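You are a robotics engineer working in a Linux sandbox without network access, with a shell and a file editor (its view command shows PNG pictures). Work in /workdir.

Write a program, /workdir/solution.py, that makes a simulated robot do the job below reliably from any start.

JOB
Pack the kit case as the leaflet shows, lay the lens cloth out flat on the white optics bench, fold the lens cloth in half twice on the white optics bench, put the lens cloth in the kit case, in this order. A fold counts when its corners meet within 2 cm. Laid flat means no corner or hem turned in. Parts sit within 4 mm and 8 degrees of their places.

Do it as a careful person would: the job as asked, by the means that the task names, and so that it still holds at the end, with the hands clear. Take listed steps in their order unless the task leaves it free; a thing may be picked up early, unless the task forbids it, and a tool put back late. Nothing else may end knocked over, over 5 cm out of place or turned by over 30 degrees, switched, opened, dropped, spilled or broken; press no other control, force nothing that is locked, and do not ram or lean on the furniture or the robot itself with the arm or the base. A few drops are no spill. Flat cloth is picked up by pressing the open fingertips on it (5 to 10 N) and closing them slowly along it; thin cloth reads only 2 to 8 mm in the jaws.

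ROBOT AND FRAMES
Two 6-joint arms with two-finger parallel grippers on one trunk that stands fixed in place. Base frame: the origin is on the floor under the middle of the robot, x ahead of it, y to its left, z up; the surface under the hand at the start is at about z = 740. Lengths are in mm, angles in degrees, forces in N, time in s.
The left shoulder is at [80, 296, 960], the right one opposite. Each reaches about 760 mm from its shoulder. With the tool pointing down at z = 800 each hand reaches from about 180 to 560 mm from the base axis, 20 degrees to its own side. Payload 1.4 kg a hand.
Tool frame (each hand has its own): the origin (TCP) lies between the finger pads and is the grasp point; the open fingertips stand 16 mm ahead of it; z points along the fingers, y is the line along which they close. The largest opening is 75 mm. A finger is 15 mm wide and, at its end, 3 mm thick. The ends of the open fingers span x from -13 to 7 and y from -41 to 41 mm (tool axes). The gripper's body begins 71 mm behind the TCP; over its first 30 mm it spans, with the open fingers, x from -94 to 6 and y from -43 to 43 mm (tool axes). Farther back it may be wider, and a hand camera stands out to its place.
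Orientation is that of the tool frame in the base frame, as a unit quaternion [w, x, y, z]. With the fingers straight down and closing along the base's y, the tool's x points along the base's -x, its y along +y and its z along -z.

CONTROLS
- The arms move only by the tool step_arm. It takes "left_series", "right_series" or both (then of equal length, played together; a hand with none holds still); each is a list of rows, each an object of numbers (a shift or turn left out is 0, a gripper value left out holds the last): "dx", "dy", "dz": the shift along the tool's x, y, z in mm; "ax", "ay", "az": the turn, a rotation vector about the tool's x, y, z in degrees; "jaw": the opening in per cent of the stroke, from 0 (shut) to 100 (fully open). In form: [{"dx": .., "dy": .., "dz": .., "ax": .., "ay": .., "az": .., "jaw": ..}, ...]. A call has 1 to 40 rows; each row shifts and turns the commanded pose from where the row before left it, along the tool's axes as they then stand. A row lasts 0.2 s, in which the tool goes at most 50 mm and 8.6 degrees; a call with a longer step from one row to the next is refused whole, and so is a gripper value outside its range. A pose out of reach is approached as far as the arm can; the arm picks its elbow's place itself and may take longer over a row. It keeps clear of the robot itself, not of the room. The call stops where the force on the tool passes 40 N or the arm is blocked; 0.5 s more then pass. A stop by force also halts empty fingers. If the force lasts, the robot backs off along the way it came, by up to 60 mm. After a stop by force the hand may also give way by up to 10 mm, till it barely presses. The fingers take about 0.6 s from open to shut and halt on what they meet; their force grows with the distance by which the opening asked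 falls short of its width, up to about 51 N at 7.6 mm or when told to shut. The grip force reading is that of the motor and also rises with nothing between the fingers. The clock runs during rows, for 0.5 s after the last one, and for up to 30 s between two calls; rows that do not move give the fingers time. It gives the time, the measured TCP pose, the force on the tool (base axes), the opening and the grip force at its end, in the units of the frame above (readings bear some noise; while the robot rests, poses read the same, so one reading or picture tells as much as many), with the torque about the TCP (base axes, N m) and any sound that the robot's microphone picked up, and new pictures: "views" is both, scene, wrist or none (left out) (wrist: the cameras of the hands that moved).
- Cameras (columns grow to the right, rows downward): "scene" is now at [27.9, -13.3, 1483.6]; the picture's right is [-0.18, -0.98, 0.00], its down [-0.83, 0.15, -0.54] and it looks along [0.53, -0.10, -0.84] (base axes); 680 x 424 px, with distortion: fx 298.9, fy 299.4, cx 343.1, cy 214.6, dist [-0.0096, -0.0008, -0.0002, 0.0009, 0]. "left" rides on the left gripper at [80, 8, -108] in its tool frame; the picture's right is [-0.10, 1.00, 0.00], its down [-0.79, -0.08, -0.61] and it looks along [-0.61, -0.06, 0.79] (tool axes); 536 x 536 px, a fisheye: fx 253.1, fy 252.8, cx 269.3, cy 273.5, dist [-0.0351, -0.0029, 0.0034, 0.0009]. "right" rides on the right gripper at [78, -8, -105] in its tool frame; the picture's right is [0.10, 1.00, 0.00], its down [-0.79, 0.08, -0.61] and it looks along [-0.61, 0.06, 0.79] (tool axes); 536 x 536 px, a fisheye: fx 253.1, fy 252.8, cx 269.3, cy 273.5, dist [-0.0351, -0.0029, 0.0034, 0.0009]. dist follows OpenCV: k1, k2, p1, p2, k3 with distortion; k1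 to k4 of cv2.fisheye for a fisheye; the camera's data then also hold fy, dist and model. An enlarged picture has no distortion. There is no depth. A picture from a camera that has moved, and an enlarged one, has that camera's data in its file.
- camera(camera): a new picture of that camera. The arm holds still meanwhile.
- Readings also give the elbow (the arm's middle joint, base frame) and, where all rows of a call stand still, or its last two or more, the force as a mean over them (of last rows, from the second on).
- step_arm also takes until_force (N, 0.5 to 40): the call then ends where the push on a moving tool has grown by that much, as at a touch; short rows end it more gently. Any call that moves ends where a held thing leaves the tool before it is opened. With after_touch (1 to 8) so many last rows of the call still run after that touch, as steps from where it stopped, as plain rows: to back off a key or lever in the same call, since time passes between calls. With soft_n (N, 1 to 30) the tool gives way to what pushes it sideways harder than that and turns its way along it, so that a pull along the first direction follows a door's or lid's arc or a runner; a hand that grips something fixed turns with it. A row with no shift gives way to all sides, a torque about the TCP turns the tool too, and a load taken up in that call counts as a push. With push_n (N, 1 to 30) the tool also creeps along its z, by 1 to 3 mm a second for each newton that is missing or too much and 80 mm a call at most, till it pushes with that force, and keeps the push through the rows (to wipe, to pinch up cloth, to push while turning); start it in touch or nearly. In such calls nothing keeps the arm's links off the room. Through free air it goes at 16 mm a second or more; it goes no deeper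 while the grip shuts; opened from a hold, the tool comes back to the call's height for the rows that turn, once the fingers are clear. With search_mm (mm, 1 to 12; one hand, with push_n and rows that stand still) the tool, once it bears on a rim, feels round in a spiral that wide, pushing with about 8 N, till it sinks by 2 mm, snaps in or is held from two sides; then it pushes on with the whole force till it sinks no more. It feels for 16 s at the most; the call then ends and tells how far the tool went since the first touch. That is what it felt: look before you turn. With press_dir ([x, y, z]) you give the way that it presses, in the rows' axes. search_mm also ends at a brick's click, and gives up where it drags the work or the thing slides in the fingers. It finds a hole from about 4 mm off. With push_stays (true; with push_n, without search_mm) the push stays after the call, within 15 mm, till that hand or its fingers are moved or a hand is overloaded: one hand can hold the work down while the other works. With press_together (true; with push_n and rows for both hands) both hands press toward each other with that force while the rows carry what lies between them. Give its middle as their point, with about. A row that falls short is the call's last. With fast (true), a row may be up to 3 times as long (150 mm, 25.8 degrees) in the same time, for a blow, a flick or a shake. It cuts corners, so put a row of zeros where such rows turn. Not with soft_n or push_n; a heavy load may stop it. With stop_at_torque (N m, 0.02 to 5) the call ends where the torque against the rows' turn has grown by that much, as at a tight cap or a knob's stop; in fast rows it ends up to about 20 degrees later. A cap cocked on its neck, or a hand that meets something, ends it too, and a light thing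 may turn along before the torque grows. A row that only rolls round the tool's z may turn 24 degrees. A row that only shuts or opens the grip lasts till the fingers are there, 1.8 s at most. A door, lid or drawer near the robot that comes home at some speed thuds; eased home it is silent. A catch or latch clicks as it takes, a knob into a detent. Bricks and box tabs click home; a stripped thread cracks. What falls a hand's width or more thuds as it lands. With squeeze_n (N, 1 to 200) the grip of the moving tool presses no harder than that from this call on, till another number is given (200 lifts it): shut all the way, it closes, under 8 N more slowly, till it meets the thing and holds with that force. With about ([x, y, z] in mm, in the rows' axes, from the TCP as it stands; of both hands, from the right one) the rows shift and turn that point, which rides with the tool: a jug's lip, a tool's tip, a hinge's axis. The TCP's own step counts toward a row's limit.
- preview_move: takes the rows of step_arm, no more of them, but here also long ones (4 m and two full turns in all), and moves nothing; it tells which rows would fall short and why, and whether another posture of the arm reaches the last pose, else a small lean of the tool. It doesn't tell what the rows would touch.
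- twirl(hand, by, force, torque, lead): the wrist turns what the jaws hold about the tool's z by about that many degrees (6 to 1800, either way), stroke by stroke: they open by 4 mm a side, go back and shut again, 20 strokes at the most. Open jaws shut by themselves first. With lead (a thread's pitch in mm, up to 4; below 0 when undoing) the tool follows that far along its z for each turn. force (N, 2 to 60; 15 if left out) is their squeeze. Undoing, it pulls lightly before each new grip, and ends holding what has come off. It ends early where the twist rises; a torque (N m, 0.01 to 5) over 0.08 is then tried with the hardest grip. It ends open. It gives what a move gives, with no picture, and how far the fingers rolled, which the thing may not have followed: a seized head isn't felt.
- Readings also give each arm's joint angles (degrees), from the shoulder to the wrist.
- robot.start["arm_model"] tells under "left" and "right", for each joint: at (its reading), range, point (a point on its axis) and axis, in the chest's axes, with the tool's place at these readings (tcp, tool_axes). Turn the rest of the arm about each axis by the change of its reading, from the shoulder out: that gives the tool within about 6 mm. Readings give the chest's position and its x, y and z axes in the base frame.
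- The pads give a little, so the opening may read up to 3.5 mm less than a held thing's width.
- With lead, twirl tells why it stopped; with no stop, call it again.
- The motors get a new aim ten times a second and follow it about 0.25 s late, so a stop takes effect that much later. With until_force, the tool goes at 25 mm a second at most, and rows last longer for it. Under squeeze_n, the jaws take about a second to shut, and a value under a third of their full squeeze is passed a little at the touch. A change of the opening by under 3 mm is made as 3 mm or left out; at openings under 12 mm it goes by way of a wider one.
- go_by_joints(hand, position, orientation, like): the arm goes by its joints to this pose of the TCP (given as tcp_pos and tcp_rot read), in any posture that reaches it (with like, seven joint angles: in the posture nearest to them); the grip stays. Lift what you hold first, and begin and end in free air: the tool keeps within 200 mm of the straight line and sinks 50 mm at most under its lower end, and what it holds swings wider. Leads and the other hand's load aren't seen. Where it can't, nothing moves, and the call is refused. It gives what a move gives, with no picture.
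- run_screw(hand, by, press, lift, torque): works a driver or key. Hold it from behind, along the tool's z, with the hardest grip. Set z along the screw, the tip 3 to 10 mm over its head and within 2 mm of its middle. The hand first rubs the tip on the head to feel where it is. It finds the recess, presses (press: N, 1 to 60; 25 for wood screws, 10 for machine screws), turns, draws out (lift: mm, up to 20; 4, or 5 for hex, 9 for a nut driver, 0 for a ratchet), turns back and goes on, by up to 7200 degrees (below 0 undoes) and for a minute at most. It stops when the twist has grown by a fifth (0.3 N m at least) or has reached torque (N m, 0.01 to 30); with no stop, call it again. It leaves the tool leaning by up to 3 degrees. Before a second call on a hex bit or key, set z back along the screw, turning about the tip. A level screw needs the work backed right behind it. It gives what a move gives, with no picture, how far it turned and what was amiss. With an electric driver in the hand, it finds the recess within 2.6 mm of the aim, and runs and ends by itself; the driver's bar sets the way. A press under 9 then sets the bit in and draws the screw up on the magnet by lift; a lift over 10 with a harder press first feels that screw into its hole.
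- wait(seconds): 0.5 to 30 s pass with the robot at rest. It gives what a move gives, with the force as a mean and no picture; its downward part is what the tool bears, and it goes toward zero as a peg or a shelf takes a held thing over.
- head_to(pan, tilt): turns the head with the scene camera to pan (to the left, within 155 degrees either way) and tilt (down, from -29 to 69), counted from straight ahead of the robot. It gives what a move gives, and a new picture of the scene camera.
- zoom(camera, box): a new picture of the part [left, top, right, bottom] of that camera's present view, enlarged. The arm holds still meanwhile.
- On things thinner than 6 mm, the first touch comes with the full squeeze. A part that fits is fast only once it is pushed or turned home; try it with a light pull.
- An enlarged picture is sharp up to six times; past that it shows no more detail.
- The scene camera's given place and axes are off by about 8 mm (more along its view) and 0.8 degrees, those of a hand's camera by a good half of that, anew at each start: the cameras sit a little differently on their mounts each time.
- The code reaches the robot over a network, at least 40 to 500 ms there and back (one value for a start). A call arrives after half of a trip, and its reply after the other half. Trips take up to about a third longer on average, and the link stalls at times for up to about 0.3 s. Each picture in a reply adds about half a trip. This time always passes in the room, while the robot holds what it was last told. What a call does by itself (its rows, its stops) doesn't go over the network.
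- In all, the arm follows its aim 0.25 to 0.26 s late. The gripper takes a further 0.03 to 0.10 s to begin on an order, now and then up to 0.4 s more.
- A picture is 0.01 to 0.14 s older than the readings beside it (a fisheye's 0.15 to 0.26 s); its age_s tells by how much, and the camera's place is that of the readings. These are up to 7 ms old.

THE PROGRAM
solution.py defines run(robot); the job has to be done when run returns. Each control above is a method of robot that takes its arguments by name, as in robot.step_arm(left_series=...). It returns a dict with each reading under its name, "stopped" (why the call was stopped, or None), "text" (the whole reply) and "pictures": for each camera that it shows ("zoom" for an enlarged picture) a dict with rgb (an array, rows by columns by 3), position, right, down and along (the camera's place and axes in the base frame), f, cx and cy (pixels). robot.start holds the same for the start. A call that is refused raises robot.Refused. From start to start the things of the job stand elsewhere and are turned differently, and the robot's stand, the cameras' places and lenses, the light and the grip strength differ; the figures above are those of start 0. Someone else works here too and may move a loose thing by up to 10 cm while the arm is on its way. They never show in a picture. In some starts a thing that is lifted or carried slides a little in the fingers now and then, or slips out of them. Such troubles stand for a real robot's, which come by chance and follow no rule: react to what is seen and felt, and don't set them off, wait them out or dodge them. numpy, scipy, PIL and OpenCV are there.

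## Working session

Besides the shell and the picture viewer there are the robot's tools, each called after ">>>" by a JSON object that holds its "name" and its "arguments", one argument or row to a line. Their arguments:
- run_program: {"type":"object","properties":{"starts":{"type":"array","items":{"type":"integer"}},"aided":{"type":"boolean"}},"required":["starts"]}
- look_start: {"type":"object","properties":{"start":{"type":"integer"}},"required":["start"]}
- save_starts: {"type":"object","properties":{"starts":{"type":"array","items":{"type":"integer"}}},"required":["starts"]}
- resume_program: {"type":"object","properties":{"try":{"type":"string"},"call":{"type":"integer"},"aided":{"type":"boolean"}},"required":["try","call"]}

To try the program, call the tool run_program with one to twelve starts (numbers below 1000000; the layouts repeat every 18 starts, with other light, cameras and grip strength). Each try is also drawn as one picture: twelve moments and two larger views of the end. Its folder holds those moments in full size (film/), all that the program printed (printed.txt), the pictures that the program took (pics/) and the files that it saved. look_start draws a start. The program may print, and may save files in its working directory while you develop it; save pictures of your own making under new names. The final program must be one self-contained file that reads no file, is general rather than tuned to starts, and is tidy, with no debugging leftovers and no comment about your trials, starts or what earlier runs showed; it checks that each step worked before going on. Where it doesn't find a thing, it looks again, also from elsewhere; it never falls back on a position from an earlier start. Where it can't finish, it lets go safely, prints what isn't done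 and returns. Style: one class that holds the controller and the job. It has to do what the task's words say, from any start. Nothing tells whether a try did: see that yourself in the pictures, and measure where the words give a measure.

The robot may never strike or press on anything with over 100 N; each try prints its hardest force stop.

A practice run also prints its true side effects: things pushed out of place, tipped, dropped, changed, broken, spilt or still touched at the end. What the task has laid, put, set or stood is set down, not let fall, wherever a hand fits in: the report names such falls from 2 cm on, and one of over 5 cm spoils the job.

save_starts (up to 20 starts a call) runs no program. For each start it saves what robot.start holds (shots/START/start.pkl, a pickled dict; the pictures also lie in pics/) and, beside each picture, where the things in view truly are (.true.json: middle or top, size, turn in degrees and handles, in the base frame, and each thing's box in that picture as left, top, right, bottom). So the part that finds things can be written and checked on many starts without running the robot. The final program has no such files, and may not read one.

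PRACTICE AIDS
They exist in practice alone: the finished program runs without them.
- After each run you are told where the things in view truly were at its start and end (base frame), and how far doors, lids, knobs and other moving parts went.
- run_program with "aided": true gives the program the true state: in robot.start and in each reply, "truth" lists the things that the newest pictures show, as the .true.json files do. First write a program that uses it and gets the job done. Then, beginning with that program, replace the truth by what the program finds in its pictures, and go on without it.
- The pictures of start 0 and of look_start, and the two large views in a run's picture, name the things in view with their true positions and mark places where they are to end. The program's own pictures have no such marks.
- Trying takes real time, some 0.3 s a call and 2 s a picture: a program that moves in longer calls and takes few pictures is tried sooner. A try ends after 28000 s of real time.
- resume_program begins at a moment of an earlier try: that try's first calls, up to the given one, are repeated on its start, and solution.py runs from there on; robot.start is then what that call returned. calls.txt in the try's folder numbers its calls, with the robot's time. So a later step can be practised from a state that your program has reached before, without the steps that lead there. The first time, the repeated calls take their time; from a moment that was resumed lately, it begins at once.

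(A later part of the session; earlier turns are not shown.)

```bash
cd /workdir && ls src dev | head -100 && wc -l src/*.py && cat src/50_see_cloth.py
```

```text
dev:
a1.pkl
a1.py
a2.py
a3.pkl
a3.py
a4.pkl
a4.py
a5.py
a6.pkl
a6.py
a7.py
a70.py
a71.py
a72.py
a73.py
a74.py
a75.py
a76.py
a77.py
a78.py
a79.py
a8.py
c1.py
caps.py
curl.py
curl2.py
dry.py
ed.py
f1.py
f2.py
f210.py
flap.py
flat.py
flat2.py
foam.py
hist.sh
kin0.py
lay1.py
lay2.py
lay3.py
lay4.py
lib.py
looks.pkl
m.png
m0.png
m1.png
mc.py
mk.sh
mont.py
n.png
nh.py
o.sh
o1.txt
ovl.py
p1.py
p2.py
p3.py
pads.py
padset.pkl
padset.py
padv.py
part.py
pick.py
pics.py
reach.py
res.sh
rows.py
shear.py
slant.py
slide.py
solution_158.py
solution_163.py
solution_168.py
solution_169.py
sp.py
src_056
src_080
src_085
src_139
src_141
src_143
src_144
src_148
src_152
src_153
src_154
src_158
src_161
src_163
src_165
src_168
src_169
stag.py
stops.py
stow.py
sum.py
summ.py
t.py
t1.py
   306 src/00_head.py
   387 src/10_core.py
   152 src/20_motion.py
   148 src/30_find.py
   291 src/40_pack.py
   166 src/50_see_cloth.py
   147 src/60_cloth.py
   146 src/70_spread.py
   153 src/80_fold.py
    50 src/90_run.py
  1946 total

    # ------------------------------------------------------------------ seeing the cloth

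    def hem(self, view):
        """The cloth's outline as points 2 mm apart, anticlockwise, and which of them border on something bright."""
        mask = cv2.morphologyEx(coloured(view, "cloth").astype(np.uint8), cv2.MORPH_CLOSE, disc(2))
        rims = [rim[:, 0] for rim in cv2.findContours(mask, cv2.RETR_EXTERNAL, cv2.CHAIN_APPROX_NONE)[0]]
        bench = (self.front_edge - 30, -750, 0), (900, 750, 1000)
        rims = [rim for rim in rims if len(rim) > 60 and outside_box(self.on_level(view, rim.mean(0)), *bench) < 0]
        if not rims:
            raise Setback("the cloth is not in sight")
        pixels = ndimage.gaussian_filter1d(max(rims, key=cv2.contourArea).astype(float), 0.8, 0, mode="wrap")
        points = self.on_level(view, pixels, BENCH + 2)
        run = np.cumsum(length(points - np.roll(points, 1, 0)))
        points = np.transpose([np.interp(np.arange(0, run[-1], 2.0), run, axis, period=run[-1]) for axis in points.T])
        outward = np.cross(unit(np.roll(points, -2, 0) - np.roll(points, 2, 0)), UP)
        beside = self.project(view, points + 4 * outward)
        return points, in_picture(view, beside) & ~sample(coloured(view, "lens"), beside, 0)

    def corners(self, view):
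        """The pointed places of the cloth's outline: tip, heading outward, and how unlike a true corner each is."""
        points, free = self.hem(view)
        ahead, behind = ([np.roll(points, side * step, 0) for step in (3, 8, 13, 30)] for side in (-1, 1))
        first, second = unit(ahead[2] - ahead[0]), unit(behind[2] - behind[0])
        angle = np.degrees(np.arctan2(np.cross(first, second)[:, 2], (first * second).sum(1))) % 360
        jut = np.cross(points - behind[0], unit(ahead[0] - behind[0]))[:, 2]
        jut += np.cross(points - behind[1], unit(ahead[1] - behind[1]))[:, 2]
        found = []
        for i in np.flatnonzero((jut == ndimage.maximum_filter1d(jut, 11, mode="wrap")) & (jut > 7) & free):
            bent = sum(abs(np.cross(way[i], spot[i] - side[0][i])[2])
                       for way, side in ((first, ahead), (second, behind)) for spot in (points, side[1]))
            apex = crossing(ahead[2][i], ahead[3][i] - ahead[2][i], behind[2][i], behind[3][i] - behind[2][i])
            tip, reach = (apex, 3) if length(apex - points[i]) < 12 else (points[i], 2)
            out = heading(unit(tip - ahead[reach][i]) + unit(tip - behind[reach][i]))
            found.append(Corner(tip, out, abs(angle[i] - 88) / 15 + bent / 3))
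        return found

    def sight(self, view, corners, radius):
        """These corners as a new picture shows them; those that it does not show stay as they are."""
        seen = self.corners(view)
        def mismatch(old, new):
            return length(new.tip - old.tip) / radius + abs(wrap(new.out - old.out)) / 45 + new.flaw / 6
        return [min(seen + [old], key=lambda new: 1.7 if new is old else mismatch(old, new)) for old in corners]

    def look_at_cloth(self, hands=tuple(SIDE)):
        """An enlarged picture of the whole cloth, taken with these hands out of the way."""
        self.park(hands)
        for aside in (80, 400, -300):
            self.face([450, aside, BENCH])
            try:
                points = self.hem(self.scene)[0]
            except Setback:
                continue
            return self.close_up((points[:, None] + box((-30, 30), (-30, 30), (0,))).reshape(-1, 3))
        raise Setback("the cloth is not in sight")

    def sheet(self, view):
        """The four-sided figure that fits the outline. A corner's flaw is how far the cloth falls short of it."""
        points = self.hem(view)[0]
        outs = wrap(cv2.minAreaRect(points[:, :2].astype(np.float32))[2], 90) + np.array([45, 135, -135, -45])
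        ends = [np.argmax(points @ toward(out)) for out in outs]
        sides = [np.array_split(stretch(points, first, last), 8) for first, last in zip(ends, np.roll(ends, -1))]
        tips = [crossing(*line_through(np.concatenate(sides[i - 1][4:7])), *line_through(np.concatenate(sides[i][1:4])))
                for i in range(4)]
        return Sheet(*(Corner(tip, out, length(points - tip).min()) for tip, out in zip(tips, outs)))

    @staticmethod
    def axis(sheet):
        """The heading from a sheet's near side to its far side, to judge by all four sides."""
        far_left, near_left, near_right, far_right = (corner.tip for corner in sheet)
        ahead, left = far_left + far_right - near_left - near_right, far_left + near_left - far_right - near_right
        return heading(ahead + np.cross(left, UP))

    @staticmethod
    def shear(sheet):
        """How far to the left of the far side a sheet's near side lies."""
        far_left, near_left, near_right, far_right = (corner.tip for corner in sheet)
        return (near_left + near_right - far_left - far_right) @ unit(far_left + near_left - far_right - near_right) / 2

    def measure(self, view, sheet):
        """The lengths of a sheet's left, near, right and far side, and how far the hem strays from them."""
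        points = self.hem(view)[0]
        tips = np.array([corner.tip for corner in sheet])
        sides = np.roll(tips, -1, 0) - tips
        inside = np.cross(unit(sides), points[:, None] - tips)[..., 2].min(1)
        return length(sides), np.abs(inside[length(points[:, None] - tips).min(1) > 40]).max(initial=0)

    def is_spread(self, view, sheet):
        """Whether the outline is that of the whole cloth, with no hem turned in."""
        sides, stray = self.measure(view, sheet)
        return np.abs(sides - CLOTH - 3).max() < 11 and stray < 9

    def with_curls(self, view, sheet):
        """The sheet with the heights of its far corners counted as flaws; a hand looks at them from low down."""
        points, ahead = self.hem(view)[0], self.axis(sheet)
        first, last = (np.argmax(points @ toward(corner.out)) for corner in (sheet.far_right, sheet.far_left))
        far_hem = stretch(points, first, last)
        post = at_height((sheet.near_left.tip + sheet.near_right.tip) / 2 + 110 * toward(ahead), BENCH + 100)
        reply = self.travel({"left": [self.tilted("left", post, ahead, 30)]}, jaw=0, views="wrist")
        low_view, levels = self.view(reply, "left"), np.arange(-25, 40, 0.5)
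        cloth = sample(coloured(low_view, "cloth"), self.project(low_view, far_hem[:, None] + levels[:, None] * UP), 0)
        self.park(["left"], jaw=40)
        skyline = np.c_[2 * np.arange(len(cloth)), np.where(cloth, levels, -25).max(1), np.zeros(len(cloth))]
        foot, along = line_through(skyline[15:-15])
        heights = 1.3 * np.cross(along * np.sign(along[0]), skyline - foot)[:, 2]
        curls = heights[-8:].max(), 0, 0, 0.6 * heights[:8].max()  # The far left corner is to end on top of the others.
        return Sheet(*(corner._replace(flaw=max(corner.flaw, min(curl, 14))) for corner, curl in zip(sheet, curls)))

    def top_layer(self, view, tip):
        """Points all over the top layer near the folded cloth's loose tip; its hems shade the layers below."""
        spots = tip + grid(*[np.arange(-15, 60, 0.5)] * 2, 0) @ turn((self.loose_end + 135) * UP).T
        pixels, columns = self.project(view, spots), np.arange(len(spots))
        on_top = sample(coloured(view, "cloth"), pixels, 0)
        shade = np.log(sample(view["rgb"][..., :2].mean(2), pixels) + 5)
        shade[~on_top] = np.median(shade[on_top]) - 0.5
        for image, mask in ((shade, on_top), (shade.T, on_top.T)):
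            rise = ndimage.median_filter(ndimage.gaussian_filter(image, 1.2, order=(0, 1)), (13, 1))
            rise -= ndimage.median_filter(rise, (1, 15))
            edges = rise[:, :130] > 7 * np.median(np.abs(rise[50:, 50:]))
            mask &= columns >= ndimage.median_filter(np.argmax(edges * columns[:130], 1), 25)[:, None] - 3
        patches = ndimage.label(ndimage.binary_opening(on_top, disc(4)))[0]
        return spots[patches == patches[-10, -10]]

    def stagger(self, view):
        """How far apart the folded cloth's layers are seen to end. A hand looks if the tray's wall is in the way."""
        def tips(layer):
            return [layer[np.argmax(layer @ toward(self.loose_end + aside))] for aside in (0, -22, 22)]
        outer = tips(self.hem(view)[0])
        at_rim = self.on_level(view, self.project(view, outer), BENCH + HEIGHT["case"])
        if self.over_tray(outer, 20) and not self.over_tray(at_rim, -4):
            post = self.tilted("right", at_height(outer[0] + [50, -35, 0], BENCH + 130), 0)
            view = self.view(self.travel({"right": [post]}, jaw=0, views="wrist"), "right")
            view = self.enlarge(view, outer[0] + box((-75, 75), (-90, 50), (0,)))
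            outer = tips(self.hem(view)[0])
        ends = np.array(outer + tips(self.top_layer(view, outer[0])))
        self.park(["right"], jaw=40)
        return length(ends[:, None] - ends).max()

    def is_folded(self, view, sheet):
        """Whether the outline is that of a quarter of the cloth, with its four loose corners together.

        Beside the tray, and more so in it, the slanting view makes layers that lie on each other seem apart.
        """
        if self.spine is None:
            return False
        self.spine += wrap(self.axis(sheet) + 45 - self.spine, 90)
        self.loose_end = self.spine + 180
        (sides, stray), points = self.measure(view, sheet), self.hem(view)[0]
        allowance, moved = 0.7 * (self.steps.count("fold") - 1), self.steps[-1] == "bring_in"
        oversize = abs(np.sqrt(area(points)) - 149.5)
        if self.over_tray(points, 20):
            return oversize < 8 and self.stagger(view) < 21 + allowance
        misshapen = max(2 * oversize - 10, np.abs(sides - 152).max() - 14, stray - 10)
        return misshapen < 7 * moved + allowance and self.stagger(view) < 18 + 2 * moved + allowance

    def near_hems(self, view):
        """Pairs of a left and a right corner with a straight edge between them that faces the robot, the best first."""
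        points, options = self.hem(view)[0], []
        for left, right in itertools.permutations(self.corners(view), 2):
            edge = right.tip - left.tip
            between = stretch(points, *(np.argmin(length(points - corner.tip)) for corner in (left, right)))
            bent, skew = np.abs(np.cross(unit(edge), between - left.tip)[:, 2]).max(), abs(wrap(heading(edge) + 90))
            if 190 < length(edge) < CLOTH + 30 and skew < 50 and bent < 30:
                flaw = left.flaw + right.flaw + abs(length(edge) - CLOTH) / 8 + bent / 4 + skew / 15
                options.append((flaw, left, right))
        return [option[1:] for option in sorted(options, key=lambda option: option[0])]
```

```bash
cd /workdir && diff -r src dev/src_169; cat dev/mk.sh; cat dev/ed.py; cat dev/f210.py; cat exp/e63.py
```

```text
diff -r src/10_core.py dev/src_169/10_core.py
21c21
<         self.traces, self.steps, self.vain_looks = {}, [], 0
---
>         self.traces, self.steps = {}, []
diff -r src/30_find.py dev/src_169/30_find.py
79,84c79,80
<         """Looks for a part and checks its outline in an enlarged picture.
< 
<         Each look in vain adds a place to try, and lets a fainter outline on the dark foam pass.
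<         """
<         seat = [apply(self.seat(name), HEIGHT[name] * UP)] if name in self.handled else []
<         for spot in self.spot(name)[:min(4 + self.vain_looks, 8)] + seat:
---
>         """Looks for a part and checks its outline in an enlarged picture."""
>         for spot in self.spot(name)[:4] + ([apply(self.seat(name), HEIGHT[name] * UP)] if name in self.handled else []):
87c83
<             if share > (max(0.7 - 0.06 * self.vain_looks, 0.46) if self.floor_under(spot) == FOAM else 0.76):
---
>             if share > (0.7 if self.floor_under(spot) == FOAM else 0.76):
89d84
<                 self.vain_looks = 0
92d86
<         self.vain_looks += 1
#!/bin/bash
cd /workdir; echo 0 > /tmp/variant; if [ $# = 0 ]; then cat src/[0-9]*.py > solution.py; else cat src/[0-9]*.py exp/dev.py "$@" > solution.py; fi; python3 -m py_compile solution.py; python3 -m pyflakes solution.py 2>/dev/null | grep -v redefin | head
cd /tmp && python3 - <<'P'
import runpy,re
g=runpy.run_path('/workdir/solution.py'); s=open('/workdir/solution.py').read()
assigned=set(re.findall(r'self\.(\w+)',' '.join(l.rsplit(' = ',1)[0] for l in s.split('\n') if ' = ' in l and l.strip().startswith('self.'))))
print('loads; unknown:',sorted(a for a in set(re.findall(r'self\.(\w+)',s)) if not hasattr(g['KitPacker'],a) and a not in assigned))
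P
def sub(f,*pairs):
    p='/workdir/src/'+f if not f.startswith('/') else f; s=open(p).read()
    for a,b in zip(pairs[::2],pairs[1::2]):
        assert s.count(a)==1,(s.count(a),a[:80]); s=s.replace(a,b)
    open(p,'w').write(s)
def meth(f,name,new):
    """replace a whole def (method or function) by new text"""
    import re
    p='/workdir/src/'+f if not f.startswith('/') else f; s=open(p).read()
    m=re.search(r'^( *)(@staticmethod\n *)?def %s\('%name,s,re.M); ind=m.group(1)
    e=re.compile(r'\n\n+(?= {0,%d}\S)'%len(ind)).search(s,m.end())
    end=e.start() if e else len(s.rstrip('\n'))
    s=s[:m.start()]+new.strip('\n')+s[end:] if new.strip() else s[:m.start()]+s[e.end() if e else len(s):]
    open(p,'w').write(s)
import glob
def S(*pairs):
    """replace unique text in whichever src file has it"""
    for a,b in zip(pairs[::2],pairs[1::2]):
        fs=[f for f in glob.glob('/workdir/src/[0-9]*.py') if a in open(f).read()]; assert len(fs)==1,(fs,a[:80]); sub(fs[0],a,b)
def M(name,new):
    fs=[f for f in glob.glob('/workdir/src/[0-9]*.py') if 'def %s('%name in open(f).read()]; assert len(fs)==1,(fs,name); meth(fs[0],name,new)
exec(open('/workdir/dev/flap.py').read().split("if __name")[0])
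np.set_printoptions(precision=1)
run='171_start210'; ims=[]
for ns,n in ((27,32),(35,40)):
    k,e=load(run,ns); sc=k.view(e['r'],'scene'); k,e=load(run,n-1); k.scene=sc; k.things.pop('lens',None); v=k.view(load(run,n)[1]['r'],'scene','zoom')
    T=np.array([614,-265,783])+(k.place('case')-[498,-355,0])*[1,1,0]; S=k.spot('lens')[:6]; print(n,'true',T,S)
    s=min(S,key=lambda s:length(s-T)); R=[]
    for g in list(k.guesses(v,'lens',s))+[(frame(T-25*toward(-4),tool_axes(-4,90)),[0,2,2,3,0,0])]:
        k.put('lens',*g); b=k.belief(); sh=k.observe(v,['lens'],3).get('lens',0); R.append((round(sh,2),(k.middle('lens')-T).round().astype(int).tolist(),int(heading(k.pose('lens')[:3,2])))); last=k.belief(); k.restore(b)
    print('  ',sorted(R[:-1])[::-1][:4],'truth-start',R[-1]); k.restore(last)
    o,P,_,kind=k.outline(v,['lens'],k.mean); im=np.clip((v['rgb'][...,::-1]/255.)**.6*255,0,255).astype(np.uint8).copy()
    for p,kk in zip(k.project(v,apply(k.pose('lens'),P)),kind): cv2.circle(im,tuple(int(x) for x in p),2,{'dark':(0,255,0),'black':(0,0,255),'ridge':(255,255,0)}.get(kk,(255,0,0)),-1)
    cv2.circle(im,tuple(int(x) for x in k.project(v,s)),5,(0,255,255),-1); ims.append(im)
    c=k.project(sc,T).astype(int); ims.append(cv2.resize(np.clip((sc['rgb'][c[1]-21:c[1]+32,c[0]-25:c[0]+60,::-1]/255.)**.6*255,0,255).astype(np.uint8),(680,424),interpolation=cv2.INTER_NEAREST))
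cv2.imwrite('/workdir/dev/m.png',np.vstack([np.hstack([cv2.resize(x,(680,424)) for x in ims[i:i+2]]) for i in (0,2)]))
def main(k):
    k.look_for('dust cap','lens cap'); k.face([480,-250,BENCH]); k.find_case(); k.observe(k.close_up(k.place('lens cap')+box((-180,80),(-150,50),(0,))))
    k.calibrate('right'); k.put('camera',k.seat('camera'),[1,1,1,1,1,1],'case'); k.handled={'camera','lens'}
    k.look_for(); k.front_edge=k.find_front_edge(); say('NOTE camera',k.misfit('camera')); k.at_work='lens'
    k.park(SIDE); say('NOTE ready',len(k.log)-1)
    k.succeeds(functools.partial(k.look_for,'lens'))
```

```bash
cd /workdir && cat src/00_head.py src/30_find.py
```

```text
"""Packs the vision kit, then spreads the lens cloth, folds it twice and stows it in the case.

The arms' readings are off by degrees, so one Kalman filter holds the errors of arms and cameras
together with the poses of all things. It is fed with outlines seen in the pictures.
Lengths are in mm and angles in degrees, joint angles in radians. Poses are 4 x 4 matrices.
"""
import functools
import itertools
from collections import namedtuple

import cv2
import numpy as np
from scipy import ndimage

BENCH = 740.0
SIDE = {"left": 1, "right": -1}
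OTHER = {"left": "right", "right": "left"}
UP = np.array([0.0, 0.0, 1.0])


def unit(v):
    v = np.asarray(v, float)
    return v / (np.linalg.norm(v, axis=-1, keepdims=True) + 1e-12)


def length(v):
    return np.linalg.norm(v, axis=-1)


def heading(v):
    return np.degrees(np.arctan2(v[1], v[0]))


def toward(angle):
    return np.array([np.cos(np.radians(angle)), np.sin(np.radians(angle)), 0.0])


def wrap(angle, period=360.0):
    return (angle + period / 2) % period - period / 2


def crossing(a, along_a, b, along_b):
    """Where two level lines meet."""
    return a + along_a * np.cross(b - a, along_b)[2] / (np.cross(along_a, along_b)[2] + 1e-9)


def line_through(points):
    """A point on, and the direction of, the level line that fits these points best."""
    dx, dy, x, y = cv2.fitLine(points[:, :2].astype(np.float32), cv2.DIST_L1, 0, 0.01, 0.01).ravel()
    return np.array([x, y, points[0, 2]]), np.array([dx, dy, 0.0])


def area(loop):
    return cv2.contourArea(loop[:, :2].astype(np.float32))


def stretch(loop, first, last):
    """The points of a closed outline from one index on to another."""
    return np.roll(loop, -first, 0)[:max((last - first) % len(loop), 8)]


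def at_height(point, z):
    return np.array([point[0], point[1], z], float)


def turn(vector):
    return cv2.Rodrigues(np.radians(np.asarray(vector, float)))[0]


def turn_vector(matrix):
    return np.degrees(cv2.Rodrigues(np.ascontiguousarray(matrix))[0].ravel())


def frame(position=(0, 0, 0), axes=None):
    pose = np.eye(4)
    pose[:3, 3] = position
    if axes is not None:
        pose[:3, :3] = axes
    return pose


def nudge(six):
    return frame(six[:3], turn(six[3:]))


def inverse(pose):
    return frame(-pose[:3, 3] @ pose[:3, :3], pose[:3, :3].T)


def apply(pose, points):
    return np.asarray(points, float) @ pose[:3, :3].T + pose[:3, 3]


def shifted(pose, shift):
    return frame(pose[:3, 3] + shift, pose[:3, :3])


def gap(start, end):
    """The shift and the turn, in base axes, that lead from one pose to another."""
    return end[:3, 3] - start[:3, 3], turn_vector(end[:3, :3] @ start[:3, :3].T)


def blend(start, end, share):
    shift, twist = gap(start, end)
    return frame(start[:3, 3] + share * shift, turn(share * twist) @ start[:3, :3])


def tool_axes(yaw, tilt=0.0, roll=0.0):
    """Fingers down; tilt swings their tips toward the heading yaw, roll to the left of it."""
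    return turn(UP * yaw) @ turn([roll, 0, 0]) @ turn([0, 180 - tilt, 0])


def lying(pose):
    return pose[2, 2] < 0.7


def ring(radius, z):
    angles = np.linspace(0, 2 * np.pi, 32, endpoint=False)
    return np.c_[radius * np.cos(angles), radius * np.sin(angles), np.full(32, z)]


def box(xs, ys, zs):
    return np.array(list(itertools.product(xs, ys, zs)), float)


def filled(piece):
    """Points all over a convex piece."""
    pairs = np.array(list(itertools.combinations(piece, 2)))
    return np.concatenate([piece] + [share * pairs[:, 0] + (1 - share) * pairs[:, 1] for share in (0.25, 0.5, 0.75)])


def outside_box(points, low, high):
    """How far points lie outside of a box; below 0 they are inside."""
    beyond = np.maximum(np.asarray(low) - points, points - np.asarray(high))
    return length(beyond.clip(0)) + beyond.max(-1).clip(max=0)


# Things are unions of convex pieces. Their origin is the middle of the underside.
SHAPES = {
    "case": [box((-148, 148), (-110, 110), (0, 34))],
    "camera": [box((-14.4, 14.4), (-14.4, 14.4), (0, 37.9)), np.r_[ring(13.7, 38), ring(13.7, 50)]],
    "lens": [np.r_[ring(16.6, 0), ring(17.05, 30), ring(17.05, 44), ring(14.2, 50)]],
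    "dust cap": [np.r_[ring(17.1, 0), ring(17.1, 15), ring(16.1, 16)]],
    "lens cap": [np.r_[ring(18, 0), ring(18, 15), ring(17, 16)]],
}
# The straight stretches of the case's rim: middle of the outer edge, heading outward, half length.
CASE_RIM = [((148, 0), 0, 106), ((110, 110), 90, 34), ((110, -110), -90, 34), ((-38, 109.7), 90, 98),
            ((-38, -109.7), -90, 98), ((-147.7, 0), 180, 98), ((71.7, 0), 0, 98)]
PARTS = ("camera", "lens", "dust cap", "lens cap")
CAPS = {"dust cap": "camera", "lens cap": "lens"}
HEIGHT = {name: max(piece[:, 2].max() for piece in pieces) for name, pieces in SHAPES.items()}
# Where each part belongs: on which thing, and where in that thing's frame.
SEATS = {"camera": ("case", (108, 53.5, 4)), "lens": ("case", (108, -53.5, 4)),
         "dust cap": ("camera", (0, 0, 46)), "lens cap": ("lens", (0, 0, 44))}
DEPTH = {"camera": 24, "lens": 24, "dust cap": 4, "lens cap": 6}
TRAY = (-38, 0, 4)
FOAM = 26.0
CLOTH = 290.0
CURL = 6.5  # How far a corner that lies flat may fall short of its sides' meeting point.
SLANT = -12.5  # The shear of the flat cloth with which its corners meet best.
WIDTH = {"camera": 29, "lens": 34, "dust cap": 34, "lens cap": 36}
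HUES = {"lens cap": (0, 11), "cloth": (21, 9), "dust cap": (46, 12), "camera": (220, 18)}

# Coarse brightness patterns in cells of 30 mm: the leaflet's print and the case amid the bench.
LEAFLET_PRINT = ("88888888888889 89869968977985 97799999999988 84477585489678 75686556567557 "
                 "78768778777668 88878435883369 86786443884469 64674447884468 65578768875578")
CASE_PRINT = "999999999 " + "911111119 " * 3 + "933333339 " * 7 + "777777777 999999999"
LEAFLET_SLOPE = np.array([0.454, 0, 0.891])

# The gripper in its tool frame; a finger's y counts from its pad outward.
FINGER_END = np.r_[box((-5.5, 5.5), (0.2, 2), (16,)), box((-8, 7), (0.2, 2.5), (14,)),
                   box((-31,), (1.1, 6.9), (-9,)), box((7,), (0.2, 6.9), (-9,))]
FINGER_ROOT = np.r_[box((-33, 8), (-1, 8), (-8,)), box((-94, 8), (-1, 35), (-70,))]
GRIPPER = [box((-96, 10), (-50, 50), (-105, -68)), box((-80, -10), (-34, 34), (-200, -100))]
TIP = np.array([0.0, 0.0, 16.0])
BOARD = ((0, -260, 850), (152, 260, 898))  # It stands out from the trunk.
SHOULDER = np.array([60.0, 300.0, 960.0])
LINKS = (264.0, 252.3, 74.0)
WRIST_TO_TCP = np.array([44.5, 0.0, 166.2])
STIFFNESS = np.array([80e3, 80e3, 80e3, 10e3, 10e3, 10e3])  # N mm per radian
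MID_POSTURE = np.array([0.0, 0.5, 1.2, 0.9, 0.0, 0.0])
PLAY = np.array([1.0, 1.0, 1.0, 0.25, 0.25, 0.25])  # What the model of an arm leaves unexplained.


def girth(name, in_hand):
    """How far a part holds the fingers apart, if it is at this pose in the tool frame."""
    return HEIGHT[name] if abs(in_hand[1, 2]) > 0.7 else WIDTH[name]


def joints(hand, pose):
    """Joint angles for a tool pose: yaw, three pitches, wrist swing and roll."""
    x, z = pose[:3, 0], pose[:3, 2]
    wrist = apply(pose, -WRIST_TO_TCP) - SHOULDER * [1, SIDE[hand], 1]
    yaw = np.arctan2(wrist[1], wrist[0])
    out = np.array([np.cos(yaw), np.sin(yaw), 0])
    across = np.array([-out[1], out[0], 0])
    last = np.arctan2(z @ out, z[2]) % (2 * np.pi)
    reach, rise = wrist @ out - 20 - LINKS[2] * np.sin(last), wrist[2] - LINKS[2] * np.cos(last)
    upper, fore = LINKS[:2]
    elbow = np.arccos(np.clip((reach ** 2 + rise ** 2 - upper ** 2 - fore ** 2) / (2 * upper * fore), -1, 1))
    lift = np.arctan2(reach, rise) - np.arctan2(fore * np.sin(elbow), upper + fore * np.cos(elbow))
    unrolled = np.cos(last) * out - np.sin(last) * UP
    roll = np.arctan2(-unrolled @ pose[:3, 1], unrolled @ x)
    return np.array([yaw, lift, elbow, last - lift - elbow, np.arcsin(np.clip(z @ across, -1, 1)), roll])


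def chain(hand, q):
    """The tool pose for these joint angles, and a point and the axis of each joint."""
    out = np.array([np.cos(q[0]), np.sin(q[0]), 0])
    across = np.array([-out[1], out[0], 0])
    points = [SHOULDER * [1, SIDE[hand], 1]]
    points.append(points[0] + 20 * out)
    for pitch, link in zip(np.cumsum(q[1:4]), LINKS):
        along = np.sin(pitch) * out + np.cos(pitch) * UP
        points.append(points[-1] + link * along)
    x = np.cos(pitch) * out - np.sin(pitch) * UP
    y, z = np.cos(q[4]) * across - np.sin(q[4]) * along, np.cos(q[4]) * along + np.sin(q[4]) * across
    axes = np.array([np.cos(q[5]) * x + np.sin(q[5]) * y, np.cos(q[5]) * y - np.sin(q[5]) * x, z]).T
    pose = frame(points[-1] + axes @ WRIST_TO_TCP, axes)
    return pose, np.array(points + points[-1:]), np.array([UP, across, across, across, -x, z])


def slack(hand, pose):
    """How many degrees the tightest joint is from its limit in this pose, or the wrist from the trunk."""
    q = np.degrees(joints(hand, pose))
    off_trunk = (apply(pose, -WRIST_TO_TCP)[0] - 238) / 2 + max(pose[2, 3] - 940, 0)
    return min(q[2] - 18, 152 - q[2], q[1] + 60, 86 - abs(q[3]), 80 - abs(q[4]), 115 - abs(q[5]), off_trunk)


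def to_pixels(view, points):
    """Projects points that are given in the camera's own frame."""
    x, y, z = np.moveaxis(points, -1, 0)
    k = view.get("dist", (0, 0, 0, 0))
    radius = np.hypot(x, y) + 1e-9
    if view.get("model") == "fisheye":
        t = np.minimum(np.arctan2(radius, z), 1.6)
        scale = t * (1 + k[0] * t ** 2 + k[1] * t ** 4 + k[2] * t ** 6 + k[3] * t ** 8) / radius
    else:
        t = np.minimum(radius / np.maximum(z, 1e-3), 2.0)
        scale = t * (1 + k[0] * t ** 2 + k[1] * t ** 4) / radius
    return np.stack([view["cx"] - 0.5 + view["f"] * x * scale,
                     view["cy"] - 0.5 + view.get("fy", view["f"]) * y * scale], -1)


def to_rays(view, pixels):
    """Unit rays through pixels, in the camera's own frame."""
    pixels = np.asarray(pixels, float)
    x = (pixels[..., 0] + 0.5 - view["cx"]) / view["f"]
    y = (pixels[..., 1] + 0.5 - view["cy"]) / view.get("fy", view["f"])
    fisheye = view.get("model") == "fisheye"
    k = view.get("dist", (0, 0, 0, 0))
    t = radius = np.hypot(x, y) + 1e-9
    for _ in range(6):
        t = radius / (1 + k[0] * t ** 2 + k[1] * t ** 4 + fisheye * (k[2] * t ** 6 + k[3] * t ** 8))
    angle = t if fisheye else np.arctan(t)
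    return np.stack([x / radius * np.sin(angle), y / radius * np.sin(angle), np.cos(angle)], -1)


def in_picture(view, pixels, margin=4):
    size = np.array(view["rgb"].shape[1::-1])
    inside = ((pixels > margin) & (pixels < size - 1 - margin)).all(-1)
    if view.get("model") == "fisheye":
        inside &= length(pixels - [view["cx"], view["cy"]]) < size[0] / 2 - 6 - margin
    return inside


def sample(image, pixels, order=1):
    return ndimage.map_coordinates(image, [pixels[..., 1], pixels[..., 0]], order=order, mode="nearest")


def blur(image, sigma):
    return cv2.GaussianBlur(np.asarray(image, np.float32), (0, 0), sigma)


def disc(radius):
    return cv2.getStructuringElement(cv2.MORPH_ELLIPSE, (2 * int(radius) + 1,) * 2)


def coloured(view, name):
    """Which pixels have the colour of this thing."""
    if "hsv" not in view:
        view["hsv"] = cv2.split(cv2.cvtColor(blur(view["rgb"] / 255.0, 0.6), cv2.COLOR_RGB2HSV))
    hue, saturation, value = view["hsv"]
    if name in HUES:
        return (np.abs(wrap(hue - HUES[name][0])) < HUES[name][1]) & (saturation > 0.42) & (value > 0.1)
    white = np.percentile(value[::4, ::4], 85)
    return value < 0.36 * white if name == "lens" else (value > 0.6 * white) & (saturation < 0.27)


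def grid(xs, ys, z=BENCH):
    return np.stack(np.meshgrid(xs, ys, [z], indexing="ij"), -1)[:, :, 0].astype(float)


def silhouette(corners):
    """The corners of a convex piece that lie on its outline as seen from the origin, in order."""
    axis = unit(unit(corners).mean(0))
    right = unit(np.cross([0.01, 1, 0.02], axis))
    flat = np.c_[corners @ right, corners @ np.cross(axis, right)] / np.maximum(corners @ axis, 1)[:, None]
    return cv2.convexHull((1000 * flat).astype(np.float32), returnPoints=False)[:, 0]


def beyond_outline(rim, rays):
    """The angle (radians) by which rays pass outside of an outline; below 0 they hit the piece."""
    return -(rays @ unit(np.cross(rim, np.roll(rim, -1, 0))).T).min(-1)



    # ------------------------------------------------------------------ finding things

    def find_pattern(self, pattern, corner, down):
        """The pose on the bench in which a brightness pattern fits the scene best, and its correlation.

        In the thing's own frame, the pattern's rows begin at corner and follow each other along down.
        """
        shades = np.array([list(map(float, row)) for row in pattern.split()])
        rows, columns = np.indices(shades.shape).reshape(2, -1, 1) + 0.5
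        cells = corner + 30 * rows * down - 30 * columns * np.array([0, 1, 0])
        shades = unit(shades.ravel() - shades.mean())
        image = blur(self.scene["rgb"].min(2), 2.5)
        best = (-1, np.array([550, 0, BENCH]), 0)
        for step, count, yaws in ((16, 20, (-20, -7, 7, 20)), (3, 6, range(-8, 9, 2))):
            _, middle, facing = best
            spots = middle + grid(np.arange(-count, count), np.arange(-2 * count, 2 * count), 0).reshape(-1, 3) * step
            for yaw in facing + np.array(yaws):
                seen = sample(image, self.project(self.scene, spots[:, None] + cells @ turn(UP * yaw).T))
                seen -= seen.mean(1, keepdims=True)
                score = seen @ shades / np.hypot(length(seen), 8 * np.sqrt(len(cells)))
                best = max(best, (score.max(), spots[score.argmax()], yaw), key=lambda entry: entry[0])
        return frame(best[1], turn(UP * best[2])), best[0]

    def find_front_edge(self):
        """Walks from the case toward the robot till the bench's white ends."""
        case = self.place("case")
        view = self.close_up(box((150, case[0]), (case[1] + 150, case[1] + 600), (BENCH,)))
        xs = np.arange(case[0], 150, -1.0)
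        pixels = self.project(view, grid(xs, case[1] + np.arange(150, 600, 5)))
        pixels = pixels[:, ~sample(coloured(view, "cloth"), pixels, 0).any(0)]
        profile = np.percentile(sample(view["rgb"].min(2), pixels), 70, axis=1)
        return xs[5 + np.argmax(np.r_[profile[5:-1] < 0.8 * profile[:-6], True])]

    def spot(self, name):
        """Places where the scene picture shows something like this part, the likeliest first."""
        points = self.ground(grid(np.arange(190, 860, 3), np.arange(-720, 720, 3))) + 0.6 * HEIGHT[name] * UP
        pixels = self.project(self.scene, points)
        like, blue, dark = (sample(coloured(self.scene, key), pixels, 0) for key in (name, "camera", "lens"))
        value = sample(self.scene["hsv"][2], pixels)
        on_foam = self.floor_under(self.on_level(self.scene, pixels, BENCH + FOAM)) == FOAM
        dark &= ~on_foam | (value < 0.7 * np.median(np.r_[value[on_foam], 0]))
        others = [self.place(other) for other in self.things if other != name]
        free = np.all([length((points - other)[..., :2]) > 28 for other in others], 0)
        like = like if name in CAPS else free & (blue | dark)
        gaudy = free & sample(self.scene["hsv"][1] > 0.3, pixels, 0) & ~like
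        score = blur(like, 2.5) - 1.5 * blur(like, 10) - blur(gaudy, 10)
        peaks = (score == ndimage.maximum_filter(score, 13)) & (score > 0.12) & in_picture(self.scene, pixels)
        score += blur(blue, 5) * {"camera": 2, "lens": -1}.get(name, 0)
        spots = points[peaks][np.argsort(-score[peaks])]
        return [point for point in spots if not self.hidden(self.scene, point)]

    def best_guess(self, view, name, guesses):
        """Fits a part to a picture from several guesses. Gives the best share of its outline, with its belief."""
        trials = []
        for guess in guesses:
            self.put(name, *guess)
            before = self.belief()
            trials.append((self.observe(view, [name], 3).get(name, 0), self.belief()))
            self.restore(before)
        return max(trials, key=lambda trial: trial[0])

    def guesses(self, view, name, spot):
        """Poses, with their doubt, that a part seen at a spot may have: standing, cocked on its seat or fallen."""
        foot, pixel, off = self.ground(spot), self.project(view, spot), 10 if self.floor_under(spot) else 5
        feet = [foot] + [self.on_level(view, pixel, foot[2])] * int(self.floor_under(spot) == FOAM)
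        for place, yaw in itertools.product(feet, (0, 30, 60) if name == "camera" else (0,)):
            yield frame(place, turn(yaw * UP)), [off, off, 0, 0, 0, 15 * (name == "camera")]
        if name in self.handled and length((foot - self.seat(name)[:3, 3])[:2]) < 45:
            cocked = [frame(3 * toward(way) + UP, turn(20 * toward(way + 90))) for way in range(0, 360, 72)]
            for pose in [frame()] + cocked:
                yield self.seat(name) @ pose, [3, 3, 2, 6, 6, 1], SEATS[name][0]
        if self.handled and name not in CAPS:
            middle = self.on_level(view, pixel, foot[2] + WIDTH[name] / 2)
            for yaw in range(0, 360, 30):
                yield frame(middle - HEIGHT[name] / 2 * toward(yaw), tool_axes(yaw, 90)), [0, off, off, 12, 0, 0]

    def find_part(self, name):
        """Looks for a part and checks its outline in an enlarged picture.

        Each look in vain adds a place to try, and lets a fainter outline on the dark foam pass.
        """
        seat = [apply(self.seat(name), HEIGHT[name] * UP)] if name in self.handled else []
        for spot in self.spot(name)[:min(4 + self.vain_looks, 8)] + seat:
            view = self.close_up(self.ground(spot) + box((-50, 50), (-50, 50), (0, 50)))
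            share, belief = self.best_guess(view, name, self.guesses(view, name, spot))
            if share > (max(0.7 - 0.06 * self.vain_looks, 0.46) if self.floor_under(spot) == FOAM else 0.76):
                self.restore(belief)
                self.vain_looks = 0
                return True
        self.things.pop(name, None)
        self.vain_looks += 1
        return False

    def find_case(self):
        case, _ = self.find_pattern(CASE_PRINT, np.array([178, 135, 30]), np.array([-1, 0, 0]))
        view = self.close_up(apply(case, 1.25 * SHAPES["case"][0]))
        if "case" in self.things and self.observe(view, ["case"]).get("case", 0) > 0.7:
            return True
        self.put("case", case, [6, 6, 0, 0, 0, 3])
        return self.observe(view, ["case"], 4).get("case", 0) > 0.6

    def look_for(self, *names):
        """Finds the leaflet, the case and these parts, turning the head elsewhere if need be."""
        self.park(SIDE)
        missing = ["case", *names]
        for aside in (0, -250, 250, -100):
            self.face([480, aside, BENCH])
            leaflet, fit = self.find_pattern(LEAFLET_PRINT, 298 * LEAFLET_SLOPE + [0, 210, 0], -LEAFLET_SLOPE)
            if fit > 0.6:
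                self.leaflet = leaflet
            if self.leaflet is not None and self.find_case():
                missing = [name for name in missing if name != "case" and not self.find_part(name)]
            if not missing:
                return
        raise Setback("not found: " + ", ".join(missing))

    def survey(self):
        """Finds all things and learns the errors of both arms."""
        self.look_for(*PARTS)
        for hand in SIDE:
            self.park(set(SIDE) - {hand})
            self.calibrate(hand)
        self.look_for()
        self.front_edge = self.find_front_edge()

    def calibrate(self, hand):
        """Shows a hand's camera the things from several poses, from which the filter learns the arm's errors."""
        side = SIDE[hand]
        middle = np.mean([self.place(name) for name in self.things], 0)
        middle[0] = min(middle[0], self.leaflet[0, 3] - 80, 480)
        bearing = heading(middle - SHOULDER * [1, side, 1])
        known = 0
        for back, height, swing, tilt, roll in ((110, 900, 0, 10, 0), (130, 870, 40, 20, 0), (60, 870, -20, 25, 12),
                                                (150, 850, 10, 0, -12), (50, 920, 45, 15, 10)):
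            yaw = bearing + side * swing
            pose = frame(at_height(middle - back * toward(yaw), height), tool_axes(yaw, tilt, roll))
            while slack(hand, pose) < 20 and pose[0, 3] > 250:
                pose = shifted(pose, -10 * toward(bearing))
            view = self.view(self.travel({hand: [pose]}, views="wrist"), hand)
            before = self.belief()
            shares = self.observe(view, draws=6 if known < 2 else 2)
            if known or sum(shares.get(name, 0) > 0.7 for name in self.things) >= min(3, len(self.things)):
                known += 1
            else:
                self.restore(before)
        if known < 2:
            raise Setback("the %s hand's camera did not recognise the things" % hand)
```

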